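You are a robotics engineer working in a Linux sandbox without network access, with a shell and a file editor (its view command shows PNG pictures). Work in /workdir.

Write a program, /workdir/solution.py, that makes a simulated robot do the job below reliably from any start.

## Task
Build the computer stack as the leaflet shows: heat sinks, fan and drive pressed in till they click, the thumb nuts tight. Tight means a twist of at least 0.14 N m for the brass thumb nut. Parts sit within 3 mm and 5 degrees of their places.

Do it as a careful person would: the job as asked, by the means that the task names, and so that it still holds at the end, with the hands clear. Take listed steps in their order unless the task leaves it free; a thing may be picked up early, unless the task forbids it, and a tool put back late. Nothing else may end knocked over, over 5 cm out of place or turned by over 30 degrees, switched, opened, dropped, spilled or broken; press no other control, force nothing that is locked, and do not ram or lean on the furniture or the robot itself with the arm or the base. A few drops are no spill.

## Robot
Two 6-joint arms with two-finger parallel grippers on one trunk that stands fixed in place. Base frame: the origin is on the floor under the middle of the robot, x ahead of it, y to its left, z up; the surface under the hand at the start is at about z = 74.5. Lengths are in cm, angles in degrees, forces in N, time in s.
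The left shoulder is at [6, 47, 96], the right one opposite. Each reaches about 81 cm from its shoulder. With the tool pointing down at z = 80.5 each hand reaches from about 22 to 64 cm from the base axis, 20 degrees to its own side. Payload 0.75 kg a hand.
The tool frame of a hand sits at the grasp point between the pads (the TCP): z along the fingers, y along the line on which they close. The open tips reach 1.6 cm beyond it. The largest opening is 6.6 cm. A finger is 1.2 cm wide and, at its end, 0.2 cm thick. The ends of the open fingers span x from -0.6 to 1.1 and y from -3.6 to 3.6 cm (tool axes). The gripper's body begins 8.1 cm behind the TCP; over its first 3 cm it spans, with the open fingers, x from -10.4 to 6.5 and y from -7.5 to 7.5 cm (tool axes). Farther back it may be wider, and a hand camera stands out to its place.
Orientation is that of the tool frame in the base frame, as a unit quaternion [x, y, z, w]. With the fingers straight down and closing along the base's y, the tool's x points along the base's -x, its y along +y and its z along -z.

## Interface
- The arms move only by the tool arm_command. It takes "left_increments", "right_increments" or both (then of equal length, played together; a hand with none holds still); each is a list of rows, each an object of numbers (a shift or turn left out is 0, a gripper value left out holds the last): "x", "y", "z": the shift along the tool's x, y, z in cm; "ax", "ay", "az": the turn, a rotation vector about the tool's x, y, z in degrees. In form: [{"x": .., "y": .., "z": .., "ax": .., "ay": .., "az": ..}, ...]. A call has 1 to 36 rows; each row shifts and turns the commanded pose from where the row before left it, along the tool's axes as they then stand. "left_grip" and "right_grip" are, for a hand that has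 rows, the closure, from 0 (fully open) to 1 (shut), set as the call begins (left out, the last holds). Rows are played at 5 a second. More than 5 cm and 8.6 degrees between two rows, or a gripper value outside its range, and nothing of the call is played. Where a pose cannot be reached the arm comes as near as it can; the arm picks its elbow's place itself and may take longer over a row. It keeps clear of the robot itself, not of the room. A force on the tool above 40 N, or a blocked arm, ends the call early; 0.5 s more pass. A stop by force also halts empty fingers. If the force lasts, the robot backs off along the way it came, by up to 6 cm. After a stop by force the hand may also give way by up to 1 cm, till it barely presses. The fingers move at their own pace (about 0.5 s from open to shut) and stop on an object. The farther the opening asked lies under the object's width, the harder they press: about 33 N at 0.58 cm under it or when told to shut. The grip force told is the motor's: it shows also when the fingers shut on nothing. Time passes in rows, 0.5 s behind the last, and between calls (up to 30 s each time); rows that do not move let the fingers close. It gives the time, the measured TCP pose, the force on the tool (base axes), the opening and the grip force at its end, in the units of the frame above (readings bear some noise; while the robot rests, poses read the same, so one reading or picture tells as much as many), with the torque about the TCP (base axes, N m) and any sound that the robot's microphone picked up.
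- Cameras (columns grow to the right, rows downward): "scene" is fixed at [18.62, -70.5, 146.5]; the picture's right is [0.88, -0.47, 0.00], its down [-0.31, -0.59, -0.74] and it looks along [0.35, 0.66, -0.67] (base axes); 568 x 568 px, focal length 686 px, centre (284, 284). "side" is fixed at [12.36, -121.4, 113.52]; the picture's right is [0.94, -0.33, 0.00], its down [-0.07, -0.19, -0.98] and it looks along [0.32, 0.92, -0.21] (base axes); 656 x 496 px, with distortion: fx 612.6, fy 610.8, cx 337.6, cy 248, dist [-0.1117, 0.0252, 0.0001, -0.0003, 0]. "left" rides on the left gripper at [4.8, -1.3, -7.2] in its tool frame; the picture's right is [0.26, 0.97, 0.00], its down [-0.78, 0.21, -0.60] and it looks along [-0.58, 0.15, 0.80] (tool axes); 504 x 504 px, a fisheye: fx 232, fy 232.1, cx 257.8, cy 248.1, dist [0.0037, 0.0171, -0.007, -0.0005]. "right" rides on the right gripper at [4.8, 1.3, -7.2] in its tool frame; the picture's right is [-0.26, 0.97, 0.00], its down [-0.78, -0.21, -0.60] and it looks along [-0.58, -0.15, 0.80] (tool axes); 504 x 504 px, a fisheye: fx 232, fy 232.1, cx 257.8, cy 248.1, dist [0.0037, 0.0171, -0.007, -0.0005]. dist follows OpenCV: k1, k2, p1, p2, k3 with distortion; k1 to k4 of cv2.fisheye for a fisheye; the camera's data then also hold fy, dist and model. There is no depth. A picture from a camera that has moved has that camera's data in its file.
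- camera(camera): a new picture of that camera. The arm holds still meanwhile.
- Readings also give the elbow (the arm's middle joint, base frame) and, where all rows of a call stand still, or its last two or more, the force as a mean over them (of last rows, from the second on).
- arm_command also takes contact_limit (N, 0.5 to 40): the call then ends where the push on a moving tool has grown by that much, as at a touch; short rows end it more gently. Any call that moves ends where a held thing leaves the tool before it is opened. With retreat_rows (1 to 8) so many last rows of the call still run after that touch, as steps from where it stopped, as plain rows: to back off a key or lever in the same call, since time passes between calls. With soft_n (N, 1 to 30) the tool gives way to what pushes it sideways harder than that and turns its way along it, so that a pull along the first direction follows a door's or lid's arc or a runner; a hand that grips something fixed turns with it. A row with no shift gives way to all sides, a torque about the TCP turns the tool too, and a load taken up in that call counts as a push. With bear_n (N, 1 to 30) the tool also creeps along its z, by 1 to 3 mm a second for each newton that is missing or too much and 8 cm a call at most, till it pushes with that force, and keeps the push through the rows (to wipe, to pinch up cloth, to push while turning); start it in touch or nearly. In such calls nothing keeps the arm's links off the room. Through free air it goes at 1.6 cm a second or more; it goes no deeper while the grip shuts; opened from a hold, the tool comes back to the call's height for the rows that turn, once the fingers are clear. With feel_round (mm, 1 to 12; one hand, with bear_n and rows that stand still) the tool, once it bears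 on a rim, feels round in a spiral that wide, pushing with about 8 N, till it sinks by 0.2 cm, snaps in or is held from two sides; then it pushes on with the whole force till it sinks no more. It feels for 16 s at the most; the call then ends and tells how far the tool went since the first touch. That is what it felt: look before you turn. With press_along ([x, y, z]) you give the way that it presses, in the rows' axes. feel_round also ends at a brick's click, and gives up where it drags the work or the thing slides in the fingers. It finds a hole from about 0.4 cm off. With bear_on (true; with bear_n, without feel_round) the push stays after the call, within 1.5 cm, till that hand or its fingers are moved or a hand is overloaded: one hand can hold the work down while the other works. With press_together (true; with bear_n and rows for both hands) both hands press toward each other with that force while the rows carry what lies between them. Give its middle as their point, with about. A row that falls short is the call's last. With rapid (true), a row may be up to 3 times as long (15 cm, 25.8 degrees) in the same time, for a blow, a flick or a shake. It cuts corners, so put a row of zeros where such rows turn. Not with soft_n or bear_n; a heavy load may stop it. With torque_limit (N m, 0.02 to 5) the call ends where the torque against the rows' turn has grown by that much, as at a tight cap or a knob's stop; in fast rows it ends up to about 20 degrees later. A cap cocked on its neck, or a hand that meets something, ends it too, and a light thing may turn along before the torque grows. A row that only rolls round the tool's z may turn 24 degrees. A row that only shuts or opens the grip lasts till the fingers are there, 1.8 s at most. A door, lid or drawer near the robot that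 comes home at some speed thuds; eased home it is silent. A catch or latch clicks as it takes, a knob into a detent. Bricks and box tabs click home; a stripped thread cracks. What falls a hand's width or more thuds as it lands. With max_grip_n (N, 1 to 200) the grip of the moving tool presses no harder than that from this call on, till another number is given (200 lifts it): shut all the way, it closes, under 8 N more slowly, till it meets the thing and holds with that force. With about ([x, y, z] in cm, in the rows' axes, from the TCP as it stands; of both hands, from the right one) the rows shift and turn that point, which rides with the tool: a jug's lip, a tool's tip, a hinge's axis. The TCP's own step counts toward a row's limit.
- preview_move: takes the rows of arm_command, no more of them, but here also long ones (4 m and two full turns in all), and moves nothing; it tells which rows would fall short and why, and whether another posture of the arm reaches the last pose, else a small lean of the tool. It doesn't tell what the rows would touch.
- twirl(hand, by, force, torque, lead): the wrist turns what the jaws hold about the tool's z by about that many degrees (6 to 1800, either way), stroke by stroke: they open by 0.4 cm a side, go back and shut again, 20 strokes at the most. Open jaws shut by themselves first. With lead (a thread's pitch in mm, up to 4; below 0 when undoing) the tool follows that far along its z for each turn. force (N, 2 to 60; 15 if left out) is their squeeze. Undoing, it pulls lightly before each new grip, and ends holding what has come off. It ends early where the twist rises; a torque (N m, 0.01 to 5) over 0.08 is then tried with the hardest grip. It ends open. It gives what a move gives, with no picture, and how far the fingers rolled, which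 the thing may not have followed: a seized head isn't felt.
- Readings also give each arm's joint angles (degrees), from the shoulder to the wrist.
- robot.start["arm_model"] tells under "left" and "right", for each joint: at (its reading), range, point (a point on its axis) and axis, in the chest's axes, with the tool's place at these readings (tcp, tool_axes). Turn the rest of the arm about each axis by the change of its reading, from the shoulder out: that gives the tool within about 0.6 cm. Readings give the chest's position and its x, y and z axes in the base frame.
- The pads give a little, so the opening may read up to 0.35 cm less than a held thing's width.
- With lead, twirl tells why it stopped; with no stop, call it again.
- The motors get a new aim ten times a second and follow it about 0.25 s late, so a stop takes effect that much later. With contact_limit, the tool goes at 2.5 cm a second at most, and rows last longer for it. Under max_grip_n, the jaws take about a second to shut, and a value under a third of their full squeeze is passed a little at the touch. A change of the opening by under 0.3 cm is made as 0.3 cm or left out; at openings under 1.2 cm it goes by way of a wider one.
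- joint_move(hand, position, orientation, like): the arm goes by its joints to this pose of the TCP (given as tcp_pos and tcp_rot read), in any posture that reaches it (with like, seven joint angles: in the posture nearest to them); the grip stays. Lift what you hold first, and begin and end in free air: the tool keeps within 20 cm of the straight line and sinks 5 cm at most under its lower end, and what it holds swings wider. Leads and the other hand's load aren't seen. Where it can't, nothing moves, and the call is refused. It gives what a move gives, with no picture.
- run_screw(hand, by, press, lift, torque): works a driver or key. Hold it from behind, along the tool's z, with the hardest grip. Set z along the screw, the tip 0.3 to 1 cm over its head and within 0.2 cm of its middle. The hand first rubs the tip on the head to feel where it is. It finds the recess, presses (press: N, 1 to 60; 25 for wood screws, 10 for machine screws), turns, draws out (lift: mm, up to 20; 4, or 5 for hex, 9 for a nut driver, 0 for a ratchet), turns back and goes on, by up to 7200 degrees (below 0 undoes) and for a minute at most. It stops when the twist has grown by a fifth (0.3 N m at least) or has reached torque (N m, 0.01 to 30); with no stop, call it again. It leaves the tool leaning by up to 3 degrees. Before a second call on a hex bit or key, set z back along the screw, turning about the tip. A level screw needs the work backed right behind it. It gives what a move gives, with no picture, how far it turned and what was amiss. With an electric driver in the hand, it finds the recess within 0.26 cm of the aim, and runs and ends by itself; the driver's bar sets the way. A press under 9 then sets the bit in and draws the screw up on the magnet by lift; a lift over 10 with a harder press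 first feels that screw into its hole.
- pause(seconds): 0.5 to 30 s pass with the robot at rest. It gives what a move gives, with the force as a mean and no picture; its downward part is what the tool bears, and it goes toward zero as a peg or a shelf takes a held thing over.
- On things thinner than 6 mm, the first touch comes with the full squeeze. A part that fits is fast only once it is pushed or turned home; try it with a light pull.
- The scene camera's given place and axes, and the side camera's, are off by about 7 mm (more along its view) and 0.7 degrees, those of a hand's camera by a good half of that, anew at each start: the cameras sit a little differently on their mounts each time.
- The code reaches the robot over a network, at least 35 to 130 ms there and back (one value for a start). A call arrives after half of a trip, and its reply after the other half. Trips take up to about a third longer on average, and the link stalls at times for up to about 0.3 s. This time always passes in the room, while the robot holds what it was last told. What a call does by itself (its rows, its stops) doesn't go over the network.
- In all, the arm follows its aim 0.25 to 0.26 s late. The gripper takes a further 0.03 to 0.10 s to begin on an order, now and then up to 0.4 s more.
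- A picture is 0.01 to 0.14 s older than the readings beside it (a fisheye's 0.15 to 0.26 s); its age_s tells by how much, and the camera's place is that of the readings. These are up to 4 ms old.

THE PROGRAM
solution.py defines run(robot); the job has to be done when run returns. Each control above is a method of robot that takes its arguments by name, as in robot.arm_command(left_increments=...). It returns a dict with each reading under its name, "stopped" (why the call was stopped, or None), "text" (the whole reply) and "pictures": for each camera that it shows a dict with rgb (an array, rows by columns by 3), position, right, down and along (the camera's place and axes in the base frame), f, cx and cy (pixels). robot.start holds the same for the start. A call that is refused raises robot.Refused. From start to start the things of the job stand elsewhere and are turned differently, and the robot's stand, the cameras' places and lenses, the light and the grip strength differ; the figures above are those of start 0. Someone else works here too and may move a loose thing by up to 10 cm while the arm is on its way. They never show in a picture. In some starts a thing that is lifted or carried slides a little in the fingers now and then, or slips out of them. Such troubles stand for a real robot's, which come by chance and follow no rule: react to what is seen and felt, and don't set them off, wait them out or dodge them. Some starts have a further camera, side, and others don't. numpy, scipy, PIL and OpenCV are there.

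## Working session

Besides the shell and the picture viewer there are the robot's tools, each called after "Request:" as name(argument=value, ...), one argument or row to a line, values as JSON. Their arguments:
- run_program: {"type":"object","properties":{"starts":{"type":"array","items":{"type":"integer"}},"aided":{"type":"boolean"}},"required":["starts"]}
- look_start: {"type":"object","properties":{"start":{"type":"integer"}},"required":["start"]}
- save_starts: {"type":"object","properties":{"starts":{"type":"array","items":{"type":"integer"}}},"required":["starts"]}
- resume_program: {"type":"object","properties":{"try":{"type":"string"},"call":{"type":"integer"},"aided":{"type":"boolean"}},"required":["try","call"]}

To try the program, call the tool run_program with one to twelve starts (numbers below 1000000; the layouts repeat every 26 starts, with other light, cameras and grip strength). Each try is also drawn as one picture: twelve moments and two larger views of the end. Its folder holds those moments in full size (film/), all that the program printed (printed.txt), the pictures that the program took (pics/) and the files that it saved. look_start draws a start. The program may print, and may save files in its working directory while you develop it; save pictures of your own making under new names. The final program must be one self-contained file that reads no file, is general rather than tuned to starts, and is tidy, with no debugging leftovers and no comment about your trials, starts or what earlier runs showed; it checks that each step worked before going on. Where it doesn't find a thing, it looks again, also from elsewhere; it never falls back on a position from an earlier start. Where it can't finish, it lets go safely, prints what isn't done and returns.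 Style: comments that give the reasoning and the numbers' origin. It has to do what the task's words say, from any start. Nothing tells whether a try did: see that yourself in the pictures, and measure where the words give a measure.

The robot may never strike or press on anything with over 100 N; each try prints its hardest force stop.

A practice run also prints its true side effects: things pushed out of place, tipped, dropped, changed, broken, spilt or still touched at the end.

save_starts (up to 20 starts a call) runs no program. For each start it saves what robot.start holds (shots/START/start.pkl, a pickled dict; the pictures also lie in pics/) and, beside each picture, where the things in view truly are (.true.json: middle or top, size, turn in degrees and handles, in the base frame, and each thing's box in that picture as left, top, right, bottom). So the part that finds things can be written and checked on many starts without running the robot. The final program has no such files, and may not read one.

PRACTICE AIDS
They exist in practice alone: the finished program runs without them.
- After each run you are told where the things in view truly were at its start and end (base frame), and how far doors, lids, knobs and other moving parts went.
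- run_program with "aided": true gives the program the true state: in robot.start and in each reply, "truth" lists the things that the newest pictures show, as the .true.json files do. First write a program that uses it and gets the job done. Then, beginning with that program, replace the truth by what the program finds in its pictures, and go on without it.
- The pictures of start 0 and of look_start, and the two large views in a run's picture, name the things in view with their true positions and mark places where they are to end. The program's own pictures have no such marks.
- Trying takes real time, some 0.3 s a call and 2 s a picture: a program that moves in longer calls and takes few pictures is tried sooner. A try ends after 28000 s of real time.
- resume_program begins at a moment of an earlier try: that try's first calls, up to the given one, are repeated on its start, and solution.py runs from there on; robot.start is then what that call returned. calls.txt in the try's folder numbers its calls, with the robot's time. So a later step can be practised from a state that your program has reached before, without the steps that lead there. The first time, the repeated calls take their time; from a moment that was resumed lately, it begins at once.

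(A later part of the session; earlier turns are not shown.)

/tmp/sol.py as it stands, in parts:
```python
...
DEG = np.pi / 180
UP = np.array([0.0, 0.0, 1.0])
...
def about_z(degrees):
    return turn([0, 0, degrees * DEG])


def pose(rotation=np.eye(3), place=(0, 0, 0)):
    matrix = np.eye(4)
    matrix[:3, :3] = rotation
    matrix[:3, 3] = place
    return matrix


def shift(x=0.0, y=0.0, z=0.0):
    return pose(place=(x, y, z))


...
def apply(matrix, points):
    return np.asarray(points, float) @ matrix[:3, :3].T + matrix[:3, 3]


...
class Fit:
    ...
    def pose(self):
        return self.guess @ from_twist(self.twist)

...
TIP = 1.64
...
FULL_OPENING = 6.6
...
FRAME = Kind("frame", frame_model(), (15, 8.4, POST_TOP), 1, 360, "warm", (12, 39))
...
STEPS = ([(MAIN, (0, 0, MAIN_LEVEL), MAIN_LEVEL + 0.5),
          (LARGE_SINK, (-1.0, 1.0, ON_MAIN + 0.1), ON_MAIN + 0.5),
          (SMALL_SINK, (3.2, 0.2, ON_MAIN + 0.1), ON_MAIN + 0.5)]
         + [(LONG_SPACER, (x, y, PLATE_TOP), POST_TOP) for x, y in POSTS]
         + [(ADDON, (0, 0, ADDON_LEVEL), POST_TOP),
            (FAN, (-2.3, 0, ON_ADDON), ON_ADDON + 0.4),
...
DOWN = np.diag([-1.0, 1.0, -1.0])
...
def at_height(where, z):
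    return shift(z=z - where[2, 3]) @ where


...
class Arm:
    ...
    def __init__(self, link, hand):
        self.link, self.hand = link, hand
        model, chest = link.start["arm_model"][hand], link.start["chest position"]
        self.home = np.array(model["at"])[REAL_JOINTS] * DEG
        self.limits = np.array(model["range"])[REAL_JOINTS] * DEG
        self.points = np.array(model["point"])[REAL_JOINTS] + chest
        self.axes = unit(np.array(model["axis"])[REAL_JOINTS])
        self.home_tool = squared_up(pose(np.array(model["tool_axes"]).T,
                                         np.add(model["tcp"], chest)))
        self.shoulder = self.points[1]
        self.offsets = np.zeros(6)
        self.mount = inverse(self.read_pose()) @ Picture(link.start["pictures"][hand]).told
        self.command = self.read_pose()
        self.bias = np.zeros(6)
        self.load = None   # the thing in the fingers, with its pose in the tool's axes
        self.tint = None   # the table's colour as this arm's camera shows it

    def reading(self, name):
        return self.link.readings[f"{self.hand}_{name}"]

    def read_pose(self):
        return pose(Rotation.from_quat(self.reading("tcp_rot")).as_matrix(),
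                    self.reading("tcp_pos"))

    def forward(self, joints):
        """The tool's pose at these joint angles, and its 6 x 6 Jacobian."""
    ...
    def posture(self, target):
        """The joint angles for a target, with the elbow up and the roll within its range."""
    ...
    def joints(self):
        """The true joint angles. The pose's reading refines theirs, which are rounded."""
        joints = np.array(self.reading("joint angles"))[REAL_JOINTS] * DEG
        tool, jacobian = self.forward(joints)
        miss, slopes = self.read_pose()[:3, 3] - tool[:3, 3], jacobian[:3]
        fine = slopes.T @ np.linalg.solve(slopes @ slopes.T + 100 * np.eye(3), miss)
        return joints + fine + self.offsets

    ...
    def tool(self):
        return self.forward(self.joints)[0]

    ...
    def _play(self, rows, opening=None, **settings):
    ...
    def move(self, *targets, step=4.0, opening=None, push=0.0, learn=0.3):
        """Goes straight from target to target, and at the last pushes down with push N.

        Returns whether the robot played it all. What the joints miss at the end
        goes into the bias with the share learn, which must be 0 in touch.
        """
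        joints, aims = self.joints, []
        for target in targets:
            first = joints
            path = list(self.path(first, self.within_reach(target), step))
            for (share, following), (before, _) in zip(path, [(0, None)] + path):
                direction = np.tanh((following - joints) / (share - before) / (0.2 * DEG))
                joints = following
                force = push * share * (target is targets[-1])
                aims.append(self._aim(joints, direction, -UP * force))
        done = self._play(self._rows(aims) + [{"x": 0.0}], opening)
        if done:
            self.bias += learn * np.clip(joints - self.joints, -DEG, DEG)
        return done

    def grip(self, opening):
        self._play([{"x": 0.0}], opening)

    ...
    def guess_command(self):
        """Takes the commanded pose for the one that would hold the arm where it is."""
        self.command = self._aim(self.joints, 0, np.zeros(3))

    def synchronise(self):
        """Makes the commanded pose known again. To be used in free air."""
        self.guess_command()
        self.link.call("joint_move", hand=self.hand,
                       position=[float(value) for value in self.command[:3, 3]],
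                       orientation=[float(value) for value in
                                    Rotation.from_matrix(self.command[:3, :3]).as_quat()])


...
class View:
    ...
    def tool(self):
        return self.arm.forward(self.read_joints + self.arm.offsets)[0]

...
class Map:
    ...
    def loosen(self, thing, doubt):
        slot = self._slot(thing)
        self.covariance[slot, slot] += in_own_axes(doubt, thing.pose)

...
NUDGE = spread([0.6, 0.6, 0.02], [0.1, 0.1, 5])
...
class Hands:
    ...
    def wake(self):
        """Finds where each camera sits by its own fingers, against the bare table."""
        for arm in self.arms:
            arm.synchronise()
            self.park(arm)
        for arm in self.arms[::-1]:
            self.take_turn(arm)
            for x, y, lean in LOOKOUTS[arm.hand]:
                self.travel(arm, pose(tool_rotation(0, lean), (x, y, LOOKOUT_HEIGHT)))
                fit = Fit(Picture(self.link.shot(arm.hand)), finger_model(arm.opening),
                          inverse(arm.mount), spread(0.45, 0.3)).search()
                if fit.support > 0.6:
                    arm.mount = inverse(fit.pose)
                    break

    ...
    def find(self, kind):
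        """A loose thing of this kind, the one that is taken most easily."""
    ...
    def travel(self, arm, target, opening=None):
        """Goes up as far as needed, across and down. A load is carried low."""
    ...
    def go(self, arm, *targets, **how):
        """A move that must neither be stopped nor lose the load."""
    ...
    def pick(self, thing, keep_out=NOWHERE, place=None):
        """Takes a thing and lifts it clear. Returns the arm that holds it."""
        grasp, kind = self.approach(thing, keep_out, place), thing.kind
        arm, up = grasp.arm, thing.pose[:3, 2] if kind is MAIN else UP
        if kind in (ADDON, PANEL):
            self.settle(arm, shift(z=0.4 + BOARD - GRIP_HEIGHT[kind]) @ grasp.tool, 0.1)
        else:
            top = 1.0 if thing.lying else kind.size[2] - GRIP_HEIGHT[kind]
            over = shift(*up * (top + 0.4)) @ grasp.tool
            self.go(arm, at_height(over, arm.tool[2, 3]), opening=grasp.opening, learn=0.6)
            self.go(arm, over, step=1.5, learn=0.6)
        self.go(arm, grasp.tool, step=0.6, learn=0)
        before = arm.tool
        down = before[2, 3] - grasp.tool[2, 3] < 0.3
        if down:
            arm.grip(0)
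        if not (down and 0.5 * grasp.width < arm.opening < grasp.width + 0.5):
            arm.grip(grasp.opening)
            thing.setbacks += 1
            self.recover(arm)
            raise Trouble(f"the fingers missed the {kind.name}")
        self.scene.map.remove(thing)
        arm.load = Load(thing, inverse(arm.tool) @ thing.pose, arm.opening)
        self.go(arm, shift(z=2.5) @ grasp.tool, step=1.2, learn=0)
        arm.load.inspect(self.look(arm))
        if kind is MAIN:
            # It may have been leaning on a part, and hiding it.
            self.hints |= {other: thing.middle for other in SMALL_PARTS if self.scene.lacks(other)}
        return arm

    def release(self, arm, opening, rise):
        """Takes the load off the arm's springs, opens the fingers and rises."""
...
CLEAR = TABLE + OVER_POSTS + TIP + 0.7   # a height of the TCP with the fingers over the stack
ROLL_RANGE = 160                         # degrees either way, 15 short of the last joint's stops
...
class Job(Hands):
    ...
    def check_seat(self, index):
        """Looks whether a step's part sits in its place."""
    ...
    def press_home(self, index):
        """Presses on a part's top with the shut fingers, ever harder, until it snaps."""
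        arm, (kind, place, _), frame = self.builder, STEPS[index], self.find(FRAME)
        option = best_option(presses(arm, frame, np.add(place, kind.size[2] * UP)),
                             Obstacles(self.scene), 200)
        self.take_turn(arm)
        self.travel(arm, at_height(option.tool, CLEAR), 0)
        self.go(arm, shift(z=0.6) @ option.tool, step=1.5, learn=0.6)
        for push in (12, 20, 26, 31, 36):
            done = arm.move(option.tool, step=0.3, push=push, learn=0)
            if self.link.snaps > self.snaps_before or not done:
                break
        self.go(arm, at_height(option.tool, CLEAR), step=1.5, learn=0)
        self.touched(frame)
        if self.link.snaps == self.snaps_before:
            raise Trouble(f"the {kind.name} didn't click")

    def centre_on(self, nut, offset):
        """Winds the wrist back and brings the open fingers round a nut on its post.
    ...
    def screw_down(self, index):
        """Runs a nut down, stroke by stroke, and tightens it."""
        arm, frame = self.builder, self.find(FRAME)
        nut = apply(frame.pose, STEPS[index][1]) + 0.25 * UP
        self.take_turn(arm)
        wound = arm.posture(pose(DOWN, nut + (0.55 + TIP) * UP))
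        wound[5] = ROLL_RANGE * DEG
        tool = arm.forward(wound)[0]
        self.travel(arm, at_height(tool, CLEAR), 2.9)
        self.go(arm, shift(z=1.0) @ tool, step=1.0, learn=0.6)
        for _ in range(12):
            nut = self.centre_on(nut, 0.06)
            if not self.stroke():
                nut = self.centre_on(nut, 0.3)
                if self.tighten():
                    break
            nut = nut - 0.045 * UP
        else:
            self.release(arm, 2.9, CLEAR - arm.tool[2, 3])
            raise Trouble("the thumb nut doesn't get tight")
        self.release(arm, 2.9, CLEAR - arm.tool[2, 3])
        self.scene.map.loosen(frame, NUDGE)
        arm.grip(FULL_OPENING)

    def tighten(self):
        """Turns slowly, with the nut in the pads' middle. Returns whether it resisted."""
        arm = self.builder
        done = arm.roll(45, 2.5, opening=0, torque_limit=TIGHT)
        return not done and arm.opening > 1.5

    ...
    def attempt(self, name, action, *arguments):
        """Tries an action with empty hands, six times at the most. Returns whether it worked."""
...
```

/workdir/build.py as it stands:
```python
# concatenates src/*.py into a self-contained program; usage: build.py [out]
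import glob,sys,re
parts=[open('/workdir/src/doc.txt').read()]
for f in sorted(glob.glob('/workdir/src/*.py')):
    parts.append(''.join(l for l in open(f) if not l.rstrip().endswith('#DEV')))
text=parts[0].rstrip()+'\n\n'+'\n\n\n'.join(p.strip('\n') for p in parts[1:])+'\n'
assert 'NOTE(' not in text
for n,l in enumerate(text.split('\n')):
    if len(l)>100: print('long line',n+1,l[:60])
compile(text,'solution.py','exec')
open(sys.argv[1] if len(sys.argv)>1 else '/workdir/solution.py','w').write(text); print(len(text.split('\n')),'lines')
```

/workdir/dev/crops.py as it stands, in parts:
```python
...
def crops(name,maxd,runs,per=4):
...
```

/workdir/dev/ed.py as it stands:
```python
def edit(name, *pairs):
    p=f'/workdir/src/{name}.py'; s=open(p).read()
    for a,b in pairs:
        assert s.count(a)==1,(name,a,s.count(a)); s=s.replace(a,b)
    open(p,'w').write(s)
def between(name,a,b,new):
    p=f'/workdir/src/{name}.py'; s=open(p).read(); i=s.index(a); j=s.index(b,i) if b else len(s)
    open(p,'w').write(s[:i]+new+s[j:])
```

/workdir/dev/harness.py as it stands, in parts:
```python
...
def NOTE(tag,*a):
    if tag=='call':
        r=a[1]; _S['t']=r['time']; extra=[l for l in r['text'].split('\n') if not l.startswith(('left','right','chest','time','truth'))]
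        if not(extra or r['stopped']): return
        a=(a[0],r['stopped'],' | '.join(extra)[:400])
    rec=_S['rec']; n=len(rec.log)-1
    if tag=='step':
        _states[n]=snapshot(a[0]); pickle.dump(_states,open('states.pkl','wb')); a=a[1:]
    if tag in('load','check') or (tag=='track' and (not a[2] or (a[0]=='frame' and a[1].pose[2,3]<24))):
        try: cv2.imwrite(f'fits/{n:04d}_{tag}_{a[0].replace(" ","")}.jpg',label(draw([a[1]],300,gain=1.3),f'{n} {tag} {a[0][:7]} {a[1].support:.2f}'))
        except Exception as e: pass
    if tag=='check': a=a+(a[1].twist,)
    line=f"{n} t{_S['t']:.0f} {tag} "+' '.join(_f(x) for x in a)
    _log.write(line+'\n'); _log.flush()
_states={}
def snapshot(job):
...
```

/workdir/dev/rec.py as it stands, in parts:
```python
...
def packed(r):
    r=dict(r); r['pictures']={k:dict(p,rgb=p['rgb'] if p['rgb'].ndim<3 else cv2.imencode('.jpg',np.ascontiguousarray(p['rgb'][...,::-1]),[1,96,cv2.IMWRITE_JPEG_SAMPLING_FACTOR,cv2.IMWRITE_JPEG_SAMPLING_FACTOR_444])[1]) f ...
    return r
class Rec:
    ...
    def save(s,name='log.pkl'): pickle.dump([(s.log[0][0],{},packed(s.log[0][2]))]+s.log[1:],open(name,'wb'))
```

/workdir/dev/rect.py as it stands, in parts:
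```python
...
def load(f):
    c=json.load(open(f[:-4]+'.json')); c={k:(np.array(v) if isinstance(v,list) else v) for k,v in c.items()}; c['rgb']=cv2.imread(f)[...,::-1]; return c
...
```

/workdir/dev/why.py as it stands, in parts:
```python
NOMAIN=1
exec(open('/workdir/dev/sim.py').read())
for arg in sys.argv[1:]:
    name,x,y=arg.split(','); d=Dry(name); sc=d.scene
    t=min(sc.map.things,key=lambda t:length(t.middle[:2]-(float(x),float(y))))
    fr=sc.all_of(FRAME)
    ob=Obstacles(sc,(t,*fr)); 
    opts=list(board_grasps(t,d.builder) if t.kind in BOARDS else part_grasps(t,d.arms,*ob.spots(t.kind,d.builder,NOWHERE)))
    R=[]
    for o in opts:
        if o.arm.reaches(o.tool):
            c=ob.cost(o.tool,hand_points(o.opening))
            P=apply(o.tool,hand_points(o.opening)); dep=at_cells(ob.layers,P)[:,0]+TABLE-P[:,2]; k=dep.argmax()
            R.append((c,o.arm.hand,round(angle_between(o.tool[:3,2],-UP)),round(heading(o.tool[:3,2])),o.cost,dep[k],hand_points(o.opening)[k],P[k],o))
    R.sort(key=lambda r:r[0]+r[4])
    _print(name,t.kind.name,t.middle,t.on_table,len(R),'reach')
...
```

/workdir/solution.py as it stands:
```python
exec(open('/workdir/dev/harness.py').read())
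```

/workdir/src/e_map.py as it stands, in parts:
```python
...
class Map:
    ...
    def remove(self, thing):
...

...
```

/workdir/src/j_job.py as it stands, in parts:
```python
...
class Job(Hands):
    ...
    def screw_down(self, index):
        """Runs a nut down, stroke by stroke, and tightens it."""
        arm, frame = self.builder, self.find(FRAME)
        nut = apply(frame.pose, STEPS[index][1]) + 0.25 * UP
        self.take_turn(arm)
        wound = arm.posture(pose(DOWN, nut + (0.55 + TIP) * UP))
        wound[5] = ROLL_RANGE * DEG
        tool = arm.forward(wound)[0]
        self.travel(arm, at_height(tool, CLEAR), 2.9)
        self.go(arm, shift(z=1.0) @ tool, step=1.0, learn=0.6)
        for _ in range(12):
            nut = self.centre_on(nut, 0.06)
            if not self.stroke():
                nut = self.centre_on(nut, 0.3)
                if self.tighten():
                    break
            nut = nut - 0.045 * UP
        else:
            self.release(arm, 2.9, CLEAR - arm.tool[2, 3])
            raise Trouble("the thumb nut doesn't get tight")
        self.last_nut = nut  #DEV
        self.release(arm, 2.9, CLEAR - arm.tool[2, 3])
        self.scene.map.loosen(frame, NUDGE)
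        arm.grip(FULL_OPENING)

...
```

```bash
cd /workdir; for s in 43 48; do awk '/step 15/{p=1} p' runs/020_start$s/notes.txt | grep -E "gap (roll|tighten)|step|heard|check nut|trouble" | sed 's/check nut //; s/call arm_command//' | awk '/sup/{printf "(%s) ",$4; next} {print}' | cut -c1-130 | head -48; done
```

```text
725 t1190 step 15
760 t1261 gap roll [47.11 14.29 83.62] -159.40 0.08 1.78
(0.76) 773 t1290 gap roll [47.1  14.62 83.62] -159.10 0.04 1.76
(0.60) 780 t1303 gap roll [47.04 14.8  83.5 ] -159.50 0.03 1.76
(0.58) 785 t1314 gap roll [47.2  14.79 83.62] -159.80 -0.01 1.78
(0.57) 792 t1327 gap roll [47.45 14.97 83.5 ] -159.60 -0.02 1.76
(0.60) 798 t1339 gap roll [47.52 15.21 83.42] -159.40 -0.04 1.78
(0.69) 802 t1348 gap roll [47.59 15.4  83.38] 34.70 -0.12 1.76
(0.68) 810 t1362 gap tighten False [47.38 15.72 83.93] 141.80 -0.11 1.76
815 t1366 step 16
867 t1468 gap roll [36.12 13.8  84.19] -159.80 0.04 1.76
(0.74) 880 t1496 gap roll [36.01 13.87 83.68] -159.50 0.05 1.78
(0.74) 888 t1510 gap roll [36.08 13.84 83.72] -159.90 0.01 1.76
(0.74) 893 t1523 gap roll [35.88 14.12 83.48] -159.70 -0.01 1.76
(0.80) 899 t1535 gap roll [35.96 14.28 83.49] -159.90 0.01 1.78
(0.79) 904 t1547 gap roll [35.88 14.55 83.35] -159.50 0.07 1.76
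(0.76) 912 t1559 gap roll [36.04 14.62 83.36] 35.00 -0.21 1.76
(0.82) 920 t1569 gap tighten False [35.82 15.04 83.41] 154.70 -0.17 1.76
925 t1574 step 17
960 t1645 gap roll [47.31 11.13 83.73] -159.50 0.00 1.76
(0.64) 973 t1676 gap roll [47.35 11.24 83.66] -159.50 0.04 1.78
(0.67) 981 t1690 gap roll [47.37 11.36 83.6 ] -159.40 0.04 1.76
(0.62) 985 t1700 gap roll [47.48 11.55 83.6 ] -159.70 0.02 1.76
(0.63) 990 t1711 gap roll [47.47 11.92 83.5 ] -159.80 0.04 1.78
(0.63) 994 t1722 gap roll [47.49 11.91 83.38] -158.70 0.03 1.76
(0.56) 1001 t1733 gap roll [47.64 12.05 83.42] 33.80 -0.14 1.76
(0.60) 1008 t1747 gap tighten False [47.53 12.54 83.5 ] 136.10 -0.01 1.76
1013 t1752 step 18
1049 t1830 gap roll [36.32 10.43 83.86] -159.30 0.03 1.78
(0.78) 1065 t1862 gap roll [36.37 10.48 83.88] -159.90 -0.03 1.76
(0.76) 1071 t1875 gap roll [36.33 10.51 83.7 ] -159.50 0.07 1.76
(0.83) 1075 t1885 gap roll [36.34 10.51 83.6 ] -159.30 0.12 1.78
(0.80) 1080 t1898 gap roll [36.15 10.66 83.47] -159.40 0.04 1.76
(0.76) 1088 t1912 gap roll [36.04 10.72 83.37] -159.80 0.02 1.78
(0.84) 1092 t1920 gap roll [36.08 10.75 83.34] 20.30 -0.15 1.76
(0.80) 1097 t1931 gap tighten False [35.94 11.51 83.42] 133.10 -0.10 1.76
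1102 t1935 step 19
778 t1275 step 15
795 t1311 gap roll [51.83 23.41 83.73] -159.80 0.00 1.76
(0.79) 808 t1340 gap roll [51.58 23.48 83.5 ] -159.80 0.01 1.78
(0.74) 815 t1353 gap roll [51.45 23.5  83.43] -159.60 0.02 1.76
(0.67) 821 t1366 gap roll [51.32 23.54 83.55] -160.10 0.00 1.76
(0.69) 827 t1378 gap roll [51.25 23.52 83.54] -159.70 0.09 1.78
(0.67) 832 t1389 gap roll [51.09 23.76 83.22] -159.50 0.03 1.76
(0.66) 840 t1402 gap roll [51.28 23.82 83.2 ] 54.00 -0.15 1.76
(0.79) 848 t1414 gap tighten False [50.64 23.55 84.11] 152.10 -0.02 0.00
(0.84) 855 t1422 gap roll [50.9  24.05 83.34] 135.70 -0.23 1.76
(0.75) 861 t1429 gap tighten False [50.56 24.36 83.1 ] 158.80 -0.09 1.76
866 t1434 step 16
884 t1481 gap roll [44.21 14.89 83.76] -159.30 -0.03 1.76
(0.79) 898 t1514 gap roll [44.19 14.93 83.79] -159.60 0.01 1.76
(0.75) 903 t1524 gap roll [43.94 15.2  83.57] -159.50 0.04 1.78
(0.74) 907 t1535 gap roll [43.96 15.27 83.46] -159.30 0.07 1.76
(0.79) 913 t1549 gap roll [43.89 15.31 83.43] -160.10 0.01 1.76
(0.75) 917 t1560 gap roll [43.95 15.3  83.32] -159.30 0.03 1.78
(0.81) 923 t1572 gap roll [43.96 15.59 83.32] 36.80 -0.09 1.76
(0.86) 929 t1586 gap tighten True [43.84 16.46 83.29] 116.10 0.10 1.76
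(0.79) 937 t1595 gap roll [43.57 15.98 83.4 ] 154.60 -0.14 1.76
(0.79) 945 t1606 gap tighten False [43.4  16.4  83.17] 147.80 -0.02 1.76
950 t1610 step 17
987 t1679 gap roll [54.15 21.52 83.64] -159.40 0.00 1.76
(0.76) 1001 t1710 gap roll [54.05 21.62 83.68] -159.80 0.07 1.76
(0.69) 1007 t1723 gap roll [54.02 21.73 83.51] -159.60 0.01 1.76
(0.63) 1013 t1735 gap roll [54.07 21.91 83.35] -160.00 0.02 1.76
(0.67) 1021 t1749 gap roll [54.   22.01 83.29] -159.50 0.02 1.78
(0.69) 1029 t1766 gap roll [53.95 21.97 83.32] -159.20 0.07 1.76
(0.62) 1034 t1776 gap roll [54.2  22.29 83.31] 31.70 -0.11 1.76
(0.77) 1042 t1788 gap tighten False [53.98 22.44 83.47] 151.30 -0.07 1.76
1047 t1792 step 18
1101 t1889 gap roll [46.98 13.55 83.61] -158.90 0.04 1.76
(0.79) 1116 t1920 gap roll [46.7  13.59 83.56] -159.30 0.06 1.78
(0.77) 1122 t1935 gap roll [46.71 13.62 83.71] -159.40 0.11 1.76
(0.76) 1126 t1946 gap roll [46.57 13.47 83.61] -159.40 0.10 1.76
(0.77) 1131 t1958 gap roll [46.62 13.4  83.44] -159.50 0.02 1.78
(0.77) 1137 t1971 gap roll [46.63 13.44 83.53] -159.20 0.08 1.76
(0.80) 1143 t1982 gap roll [46.68 13.36 83.25] 32.10 -0.09 1.76
(0.78) 1149 t1992 gap tighten False [46.3  13.91 83.23] 151.50 -0.05 1.76
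1154 t1996 step 19
```

```bash
cd /workdir; awk '$1>=796 && $1<=815' runs/020_start43/notes.txt | grep -v track | cut -c1-200; echo; awk '$1>=838 && $1<=866' runs/020_start48/notes.txt | grep -v track | cut -c1-200
```

```text
796 t1333 move left [ 0.12  0.   -0.  ] 0.00 [6.4, -5.0, 0.9] 2.84
797 t1334 move left [ 0.08  0.06 -0.02] 0.00 [0.3, -0.5, -1.0] 2.84
797 t1334 centred [47.57 14.95 81.32] [0.07 0.1  2.17]
798 t1339 gap roll [47.52 15.21 83.42] -159.40 -0.04 1.78
799 t1340 move left [ 0.    0.01 -0.01] 0.00 [0.1, -0.7, 0.6] 1.78
801 t1344 check nut sup 0.69 exp 40 sur 2 [ 0.05  0.28 -0.06][-0. -0.  0.]
801 t1344 centred [47.62 15.23 81.22] [ 0.04 -0.06  2.17]
802 t1348 call arm_command stopped in row 10 (left hand): the torque grew by the amount asked; the commanded pose is now the measured one stopped in row 10 (left hand): the torque grew by the amount a
802 t1348 gap roll [47.59 15.4  83.38] 34.70 -0.12 1.76
803 t1349 move left [-0.12  0.1   0.02] 0.00 [-1.5, 1.7, -8.0] 1.76
805 t1352 check nut sup 0.68 exp 40 sur 5 [-0.24  0.38 -0.03][-0.1 -0.   0. ]
806 t1353 move left [ 0.3  -0.08  1.03] 0.00 [12.0, -10.0, -2.9] 2.84
807 t1355 move left [ 0.1  -0.05  0.7 ] 0.00 [-5.3, 3.8, 0.7] 2.84
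808 t1356 move left [ 0.11 -0.04  0.68] 0.00 [-3.2, 2.4, 2.3] 2.84
809 t1357 move left [ 0.17 -0.08  0.61] 0.00 [-1.2, 0.7, 2.6] 2.84
809 t1357 centred [47.38 15.62 81.19] [0.1  0.12 2.8 ]
810 t1362 call arm_command stopped in row 13 (left hand): the torque grew by the amount asked; the commanded pose is now the measured one stopped in row 13 (left hand): the torque grew by the amount a
810 t1362 gap tighten False [47.38 15.72 83.93] 141.80 -0.11 1.76
811 t1363 move left [-0.06  0.05  0.02] 0.00 [-7.3, 5.7, -5.4] 1.76
813 t1365 move left [ 0.11 -0.02  0.11] 0.00 [2.2, -2.6, -5.8] 2.96
815 t1366 check thumb nut sup 0.74 exp 40 sur 1 [-0.01 -0.01 -0.12][-0.3  0.1 -0. ]
815 t1366 step 16

838 t1397 move left [-0.09 -0.03 -0.12] 0.00 [2.3, -1.3, -4.2] 2.86
839 t1398 move left [-0.04 -0.03 -0.09] 0.00 [3.3, -1.5, -3.5] 2.86
839 t1398 centred [51.16 23.77 81.04] [ 0.07 -0.05  2.1 ]
840 t1402 call arm_command stopped in row 9 (left hand): the torque grew by the amount asked; the commanded pose is now the measured one stopped in row 9 (left hand): the torque grew by the amount ask
840 t1402 gap roll [51.28 23.82 83.2 ] 54.00 -0.15 1.76
841 t1403 move left [-0.09  0.03  0.02] 0.00 [3.9, -2.0, -8.7] 1.76
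843 t1405 check nut sup 0.79 exp 40 sur 2 [-0.28  0.1   0.02][-0. -0.  0.]
844 t1407 move left [ 0.24 -0.1   0.94] 0.00 [9.7, -5.7, -3.1] 2.84
845 t1408 move left [ 0.25 -0.13  1.09] 0.00 [-7.7, 4.3, 0.6] 2.84
846 t1410 move left [ 0.26 -0.11  0.98] 0.00 [1.8, 0.6, 2.2] 2.84
847 t1411 move left [ 0.18 -0.05  0.77] 0.00 [-8.2, 3.7, 0.7] 2.84
847 t1411 centred [50.89 23.88 81.06] [0.12 0.12 2.96]
848 t1414 call arm_command stopped in row 7 (left hand): the held thing left the tool; the commanded pose is now the measured one stopped in row 7 (left hand): the held thing left the tool; the comman
848 t1414 gap tighten False [50.64 23.55 84.11] 152.10 -0.02 0.00
849 t1415 move left [-0.05  0.01  0.13] 0.00 [-2.5, 1.0, -3.6] 0.00
851 t1416 check nut sup 0.84 exp 33 sur 0 [-0.01  0.12 -0.01][ 0. -0. -0.]
852 t1418 move left [ 0.1  -0.02  0.44] 0.00 [-0.8, -0.1, 3.6] 2.90
853 t1419 move left [-0.07 -0.03  0.14] 0.00 [-9.5, 4.1, 1.3] 2.90
854 t1420 move left [0.01 0.   0.15] 0.00 [-3.4, 2.3, 0.9] 2.90
854 t1420 centred [50.88 24.   81.01] [0.06 0.02 2.34]
855 t1422 call arm_command stopped in row 6 (left hand): the torque grew by the amount asked; the commanded pose is now the measured one stopped in row 6 (left hand): the torque grew by the amount ask
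855 t1422 gap roll [50.9  24.05 83.34] 135.70 -0.23 1.76
856 t1423 move left [-0.01  0.    0.  ] 0.00 [-4.9, 1.8, -3.3] 1.76
858 t1425 check nut sup 0.75 exp 40 sur 0 [-0.1   0.02  0.  ][-0. -0.  0.]
859 t1426 move left [ 0.15 -0.11  0.05] 0.00 [5.3, -4.3, -3.4] 2.84
860 t1427 move left [-0.   -0.01 -0.12] 0.00 [3.2, -1.0, -2.9] 2.84
860 t1427 centred [50.78 24.02 81.01] [ 0.3  -0.    2.07]
861 t1429 call arm_command stopped in row 6 (left hand): the torque grew by the amount asked; the commanded pose is now the measured one stopped in row 6 (left hand): the torque grew by the amount ask
861 t1429 gap tighten False [50.56 24.36 83.1 ] 158.80 -0.09 1.76
862 t1430 move left [ 0.    0.01 -0.  ] 0.00 [1.8, -1.3, 0.1] 1.76
864 t1432 move left [0.14 0.01 0.14] 0.00 [1.9, -0.5, -6.1] 2.84
866 t1434 check thumb nut sup 0.78 exp 40 sur 1 [ 0.01 -0.05 -0.14][-0.5  0.  -0. ]
866 t1434 step 16
```

```bash
cd /workdir; cat dev/rec.py; free -m; cat > /tmp/e.py <<'E'
exec(open('/workdir/dev/ed.py').read())
edit('d_arm',('''                self.command = self.read_pose()
                return False''','''                self.guess_command()
                return False'''),
('''        if done:
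            self.bias +=''','''        NOTE("joints", self.hand, joints, self.joints, direction, self.forward(joints)[1][2], self.bias, push, learn, done)  #DEV
        if done:
            self.bias +='''))
edit('i_hands',('''        self.go(arm, grasp.tool, step=0.6, learn=0)
        before = arm.tool
        down = before[2, 3] - grasp.tool[2, 3] < 0.3
        if down:
''','''        # Friction may hold the arm 0.6 cm short. If it stays high, a finger stands on the thing.
        for learn in (0.5, 0.5, 0):
            self.go(arm, grasp.tool, step=0.6, learn=learn * (arm.tool[2, 3] < 0))
            down = arm.tool[2, 3] - grasp.tool[2, 3] < 0.2
            if down:
                break
        before = arm.tool  #DEV
        if down:
'''.replace('''        for learn in (0.5, 0.5, 0):
            self.go(arm, grasp.tool, step=0.6, learn=learn * (arm.tool[2, 3] < 0))
''','''        for lower in (0, 0.2, 0.4):
            self.go(arm, shift(z=-lower) @ grasp.tool, step=0.6, learn=0)
''')))
between('j_job','        for push in (12, 20, 26, 31, 36):','        self.go(arm, at_height(option.tool, CLEAR), step=1.5, learn=0)','''        self.go(arm, shift(z=-0.2) @ option.tool, step=0.3, learn=0)
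        # A snap takes up to 30 N. The reading holds 3 N of friction, and 40 N stop the arm.
        for push in range(6, 70, 5):
            done = arm.move(shift(z=-0.4) @ option.tool, step=0.3, push=push, learn=0)
            NOTE("gap", "press", arm.tool[:3, 3] - option.tool[:3, 3], push, arm.reading("force"))  #DEV
            if self.link.snaps > self.snaps_before or arm.reading("force")[2] > 34 or not done:
                break
''')
edit('j_job',('''        self.scene.map.loosen(frame, NUDGE)
        arm.grip(FULL_OPENING)
''','''        self.scene.map.loosen(frame, NUDGE)
        arm.synchronise()
        arm.grip(FULL_OPENING)
'''),
("        return not done and arm.opening > 1.5","        return not done and arm.opening > 1.5"),
("        self.last_nut = nut  #DEV\n",""),
("        for arm in self.arms:\n            self.attempt(\"parking\"","        NOTE(\"audit\", self, done)  #DEV\n        for arm in self.arms:\n            self.attempt(\"parking\""))
s=open('/workdir/dev/harness.py').read()
s=s.replace("    rec=_S['rec']; n=len(rec.log)-1\n","""    rec=_S['rec']; n=len(rec.log)-1
    if tag=='joints':
        pickle.dump((n,)+a,_jl); _jl.flush(); return
    if tag=='audit':
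        if a[1]==len(STEPS) and globals().get('AUDIT'): audit(a[0])
        return
""").replace("_states={}","""_states={}; _jl=open('joints.pkl','wb')
def audit(job):
    arm=job.builder
    def curve(n,d):
        out=[]; j0=arm.reading('joint angles')[-1]
        for k in range(n):
            arm.command=arm.command@pose(about_z(d)); arm._play([{'az':d},{'x':0.},{'x':0.}])
            out.append((j0-arm.reading('joint angles')[-1],arm.reading('wrist_torque')[2]))
            if abs(out[-1][1])>.4: break
        return ' '.join('%.1f:%.2f'%o for o in out)
    for i in range(15,19):
        frame=job.find(FRAME); nut=apply(frame.pose,STEPS[i][1])
        wound=arm.posture(pose(DOWN,nut+(0.55+TIP)*UP)); wound[5]=ROLL_RANGE*DEG; tool=arm.forward(wound)[0]
        job.travel(arm,at_height(tool,CLEAR),2.9); job.go(arm,shift(z=1.0)@tool,step=1.,learn=.6)
        nut=job.centre_on(nut,.3); NOTE('AUD free',curve(3,1.5)); arm.grip(0)
        NOTE('AUD fwd' if i%2 else 'AUD back',curve(14,1.5 if i%2 else -1.0),arm.opening)
        job.release(arm,2.9,CLEAR-arm.tool[2,3]); job.scene.map.loosen(frame,NUDGE); arm.grip(6.6); job.check_seat(i)""")
open('/workdir/dev/harness.py','w').write(s)
E
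python /tmp/e.py; python build.py /tmp/sol.py; printf "AUDIT=1\nexec(open('/workdir/dev/harness.py').read())\n" > solution.py
```

```text
# recording proxy for development runs
import pickle,cv2,numpy as np
def packed(r):
    r=dict(r); r['pictures']={k:dict(p,rgb=p['rgb'] if p['rgb'].ndim<3 else cv2.imencode('.jpg',np.ascontiguousarray(p['rgb'][...,::-1]),[1,96,cv2.IMWRITE_JPEG_SAMPLING_FACTOR,cv2.IMWRITE_JPEG_SAMPLING_FACTOR_444])[1]) for k,p in r.get('pictures',{}).items()}
    return r
class Rec:
    def __init__(s,robot):
        s._r=robot; s.start=robot.start; s.Refused=robot.Refused; s.log=[('start',{},robot.start)]
    def __getattr__(s,name):
        f=getattr(s._r,name)
        def g(**kw):
            r=f(**kw); s.log.append((name,kw,packed(r))); return r
        return g
    def save(s,name='log.pkl'): pickle.dump([(s.log[0][0],{},packed(s.log[0][2]))]+s.log[1:],open(name,'wb'))
               total        used        free      shared  buff/cache   available
Mem:            3984         330        3505          13         376        3654
Swap:              0           0           0
2423 lines
```

```bash
cd /workdir; python - <<'E'
s=open('dev/rec.py').read()
s=s.replace("s.log=[('start',{},robot.start)]","s.log=[('start',{},robot.start)]; s.f=open('log.pks','wb'); s.n=0")
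s=s.replace("s.log.append((name,kw,packed(r))); return r","s.log.append((name,kw,r)); s.save(); return r")
s=s[:s.index("    def save(")]+'''    def save(s):
        for k in range(s.n,len(s.log)):
            e=s.log[k]; pickle.dump((e[0],e[1],packed(e[2])),s.f); s.log[k]=None
        s.n=len(s.log); s.f.flush()
'''
open('dev/rec.py','w').write(s)
open('dev/conv.py','w').write('''# turns streamed logs into log.pkl
import glob,pickle,os
def stream(f):
    out=[]
    with open(f,'rb') as h:
        while True:
            try: out.append(pickle.load(h))
            except Exception: return out
if __name__=='__main__':
  for f in glob.glob('/workdir/runs/*/log.pks'):
    pickle.dump(stream(f),open(f[:-1]+'l','wb')); os.remove(f)
''')
E
df -h /workdir | tail -1; du -sh runs
```

```text
/dev/vda        252G  2.8G   79G   4% /
1.3G	runs
```

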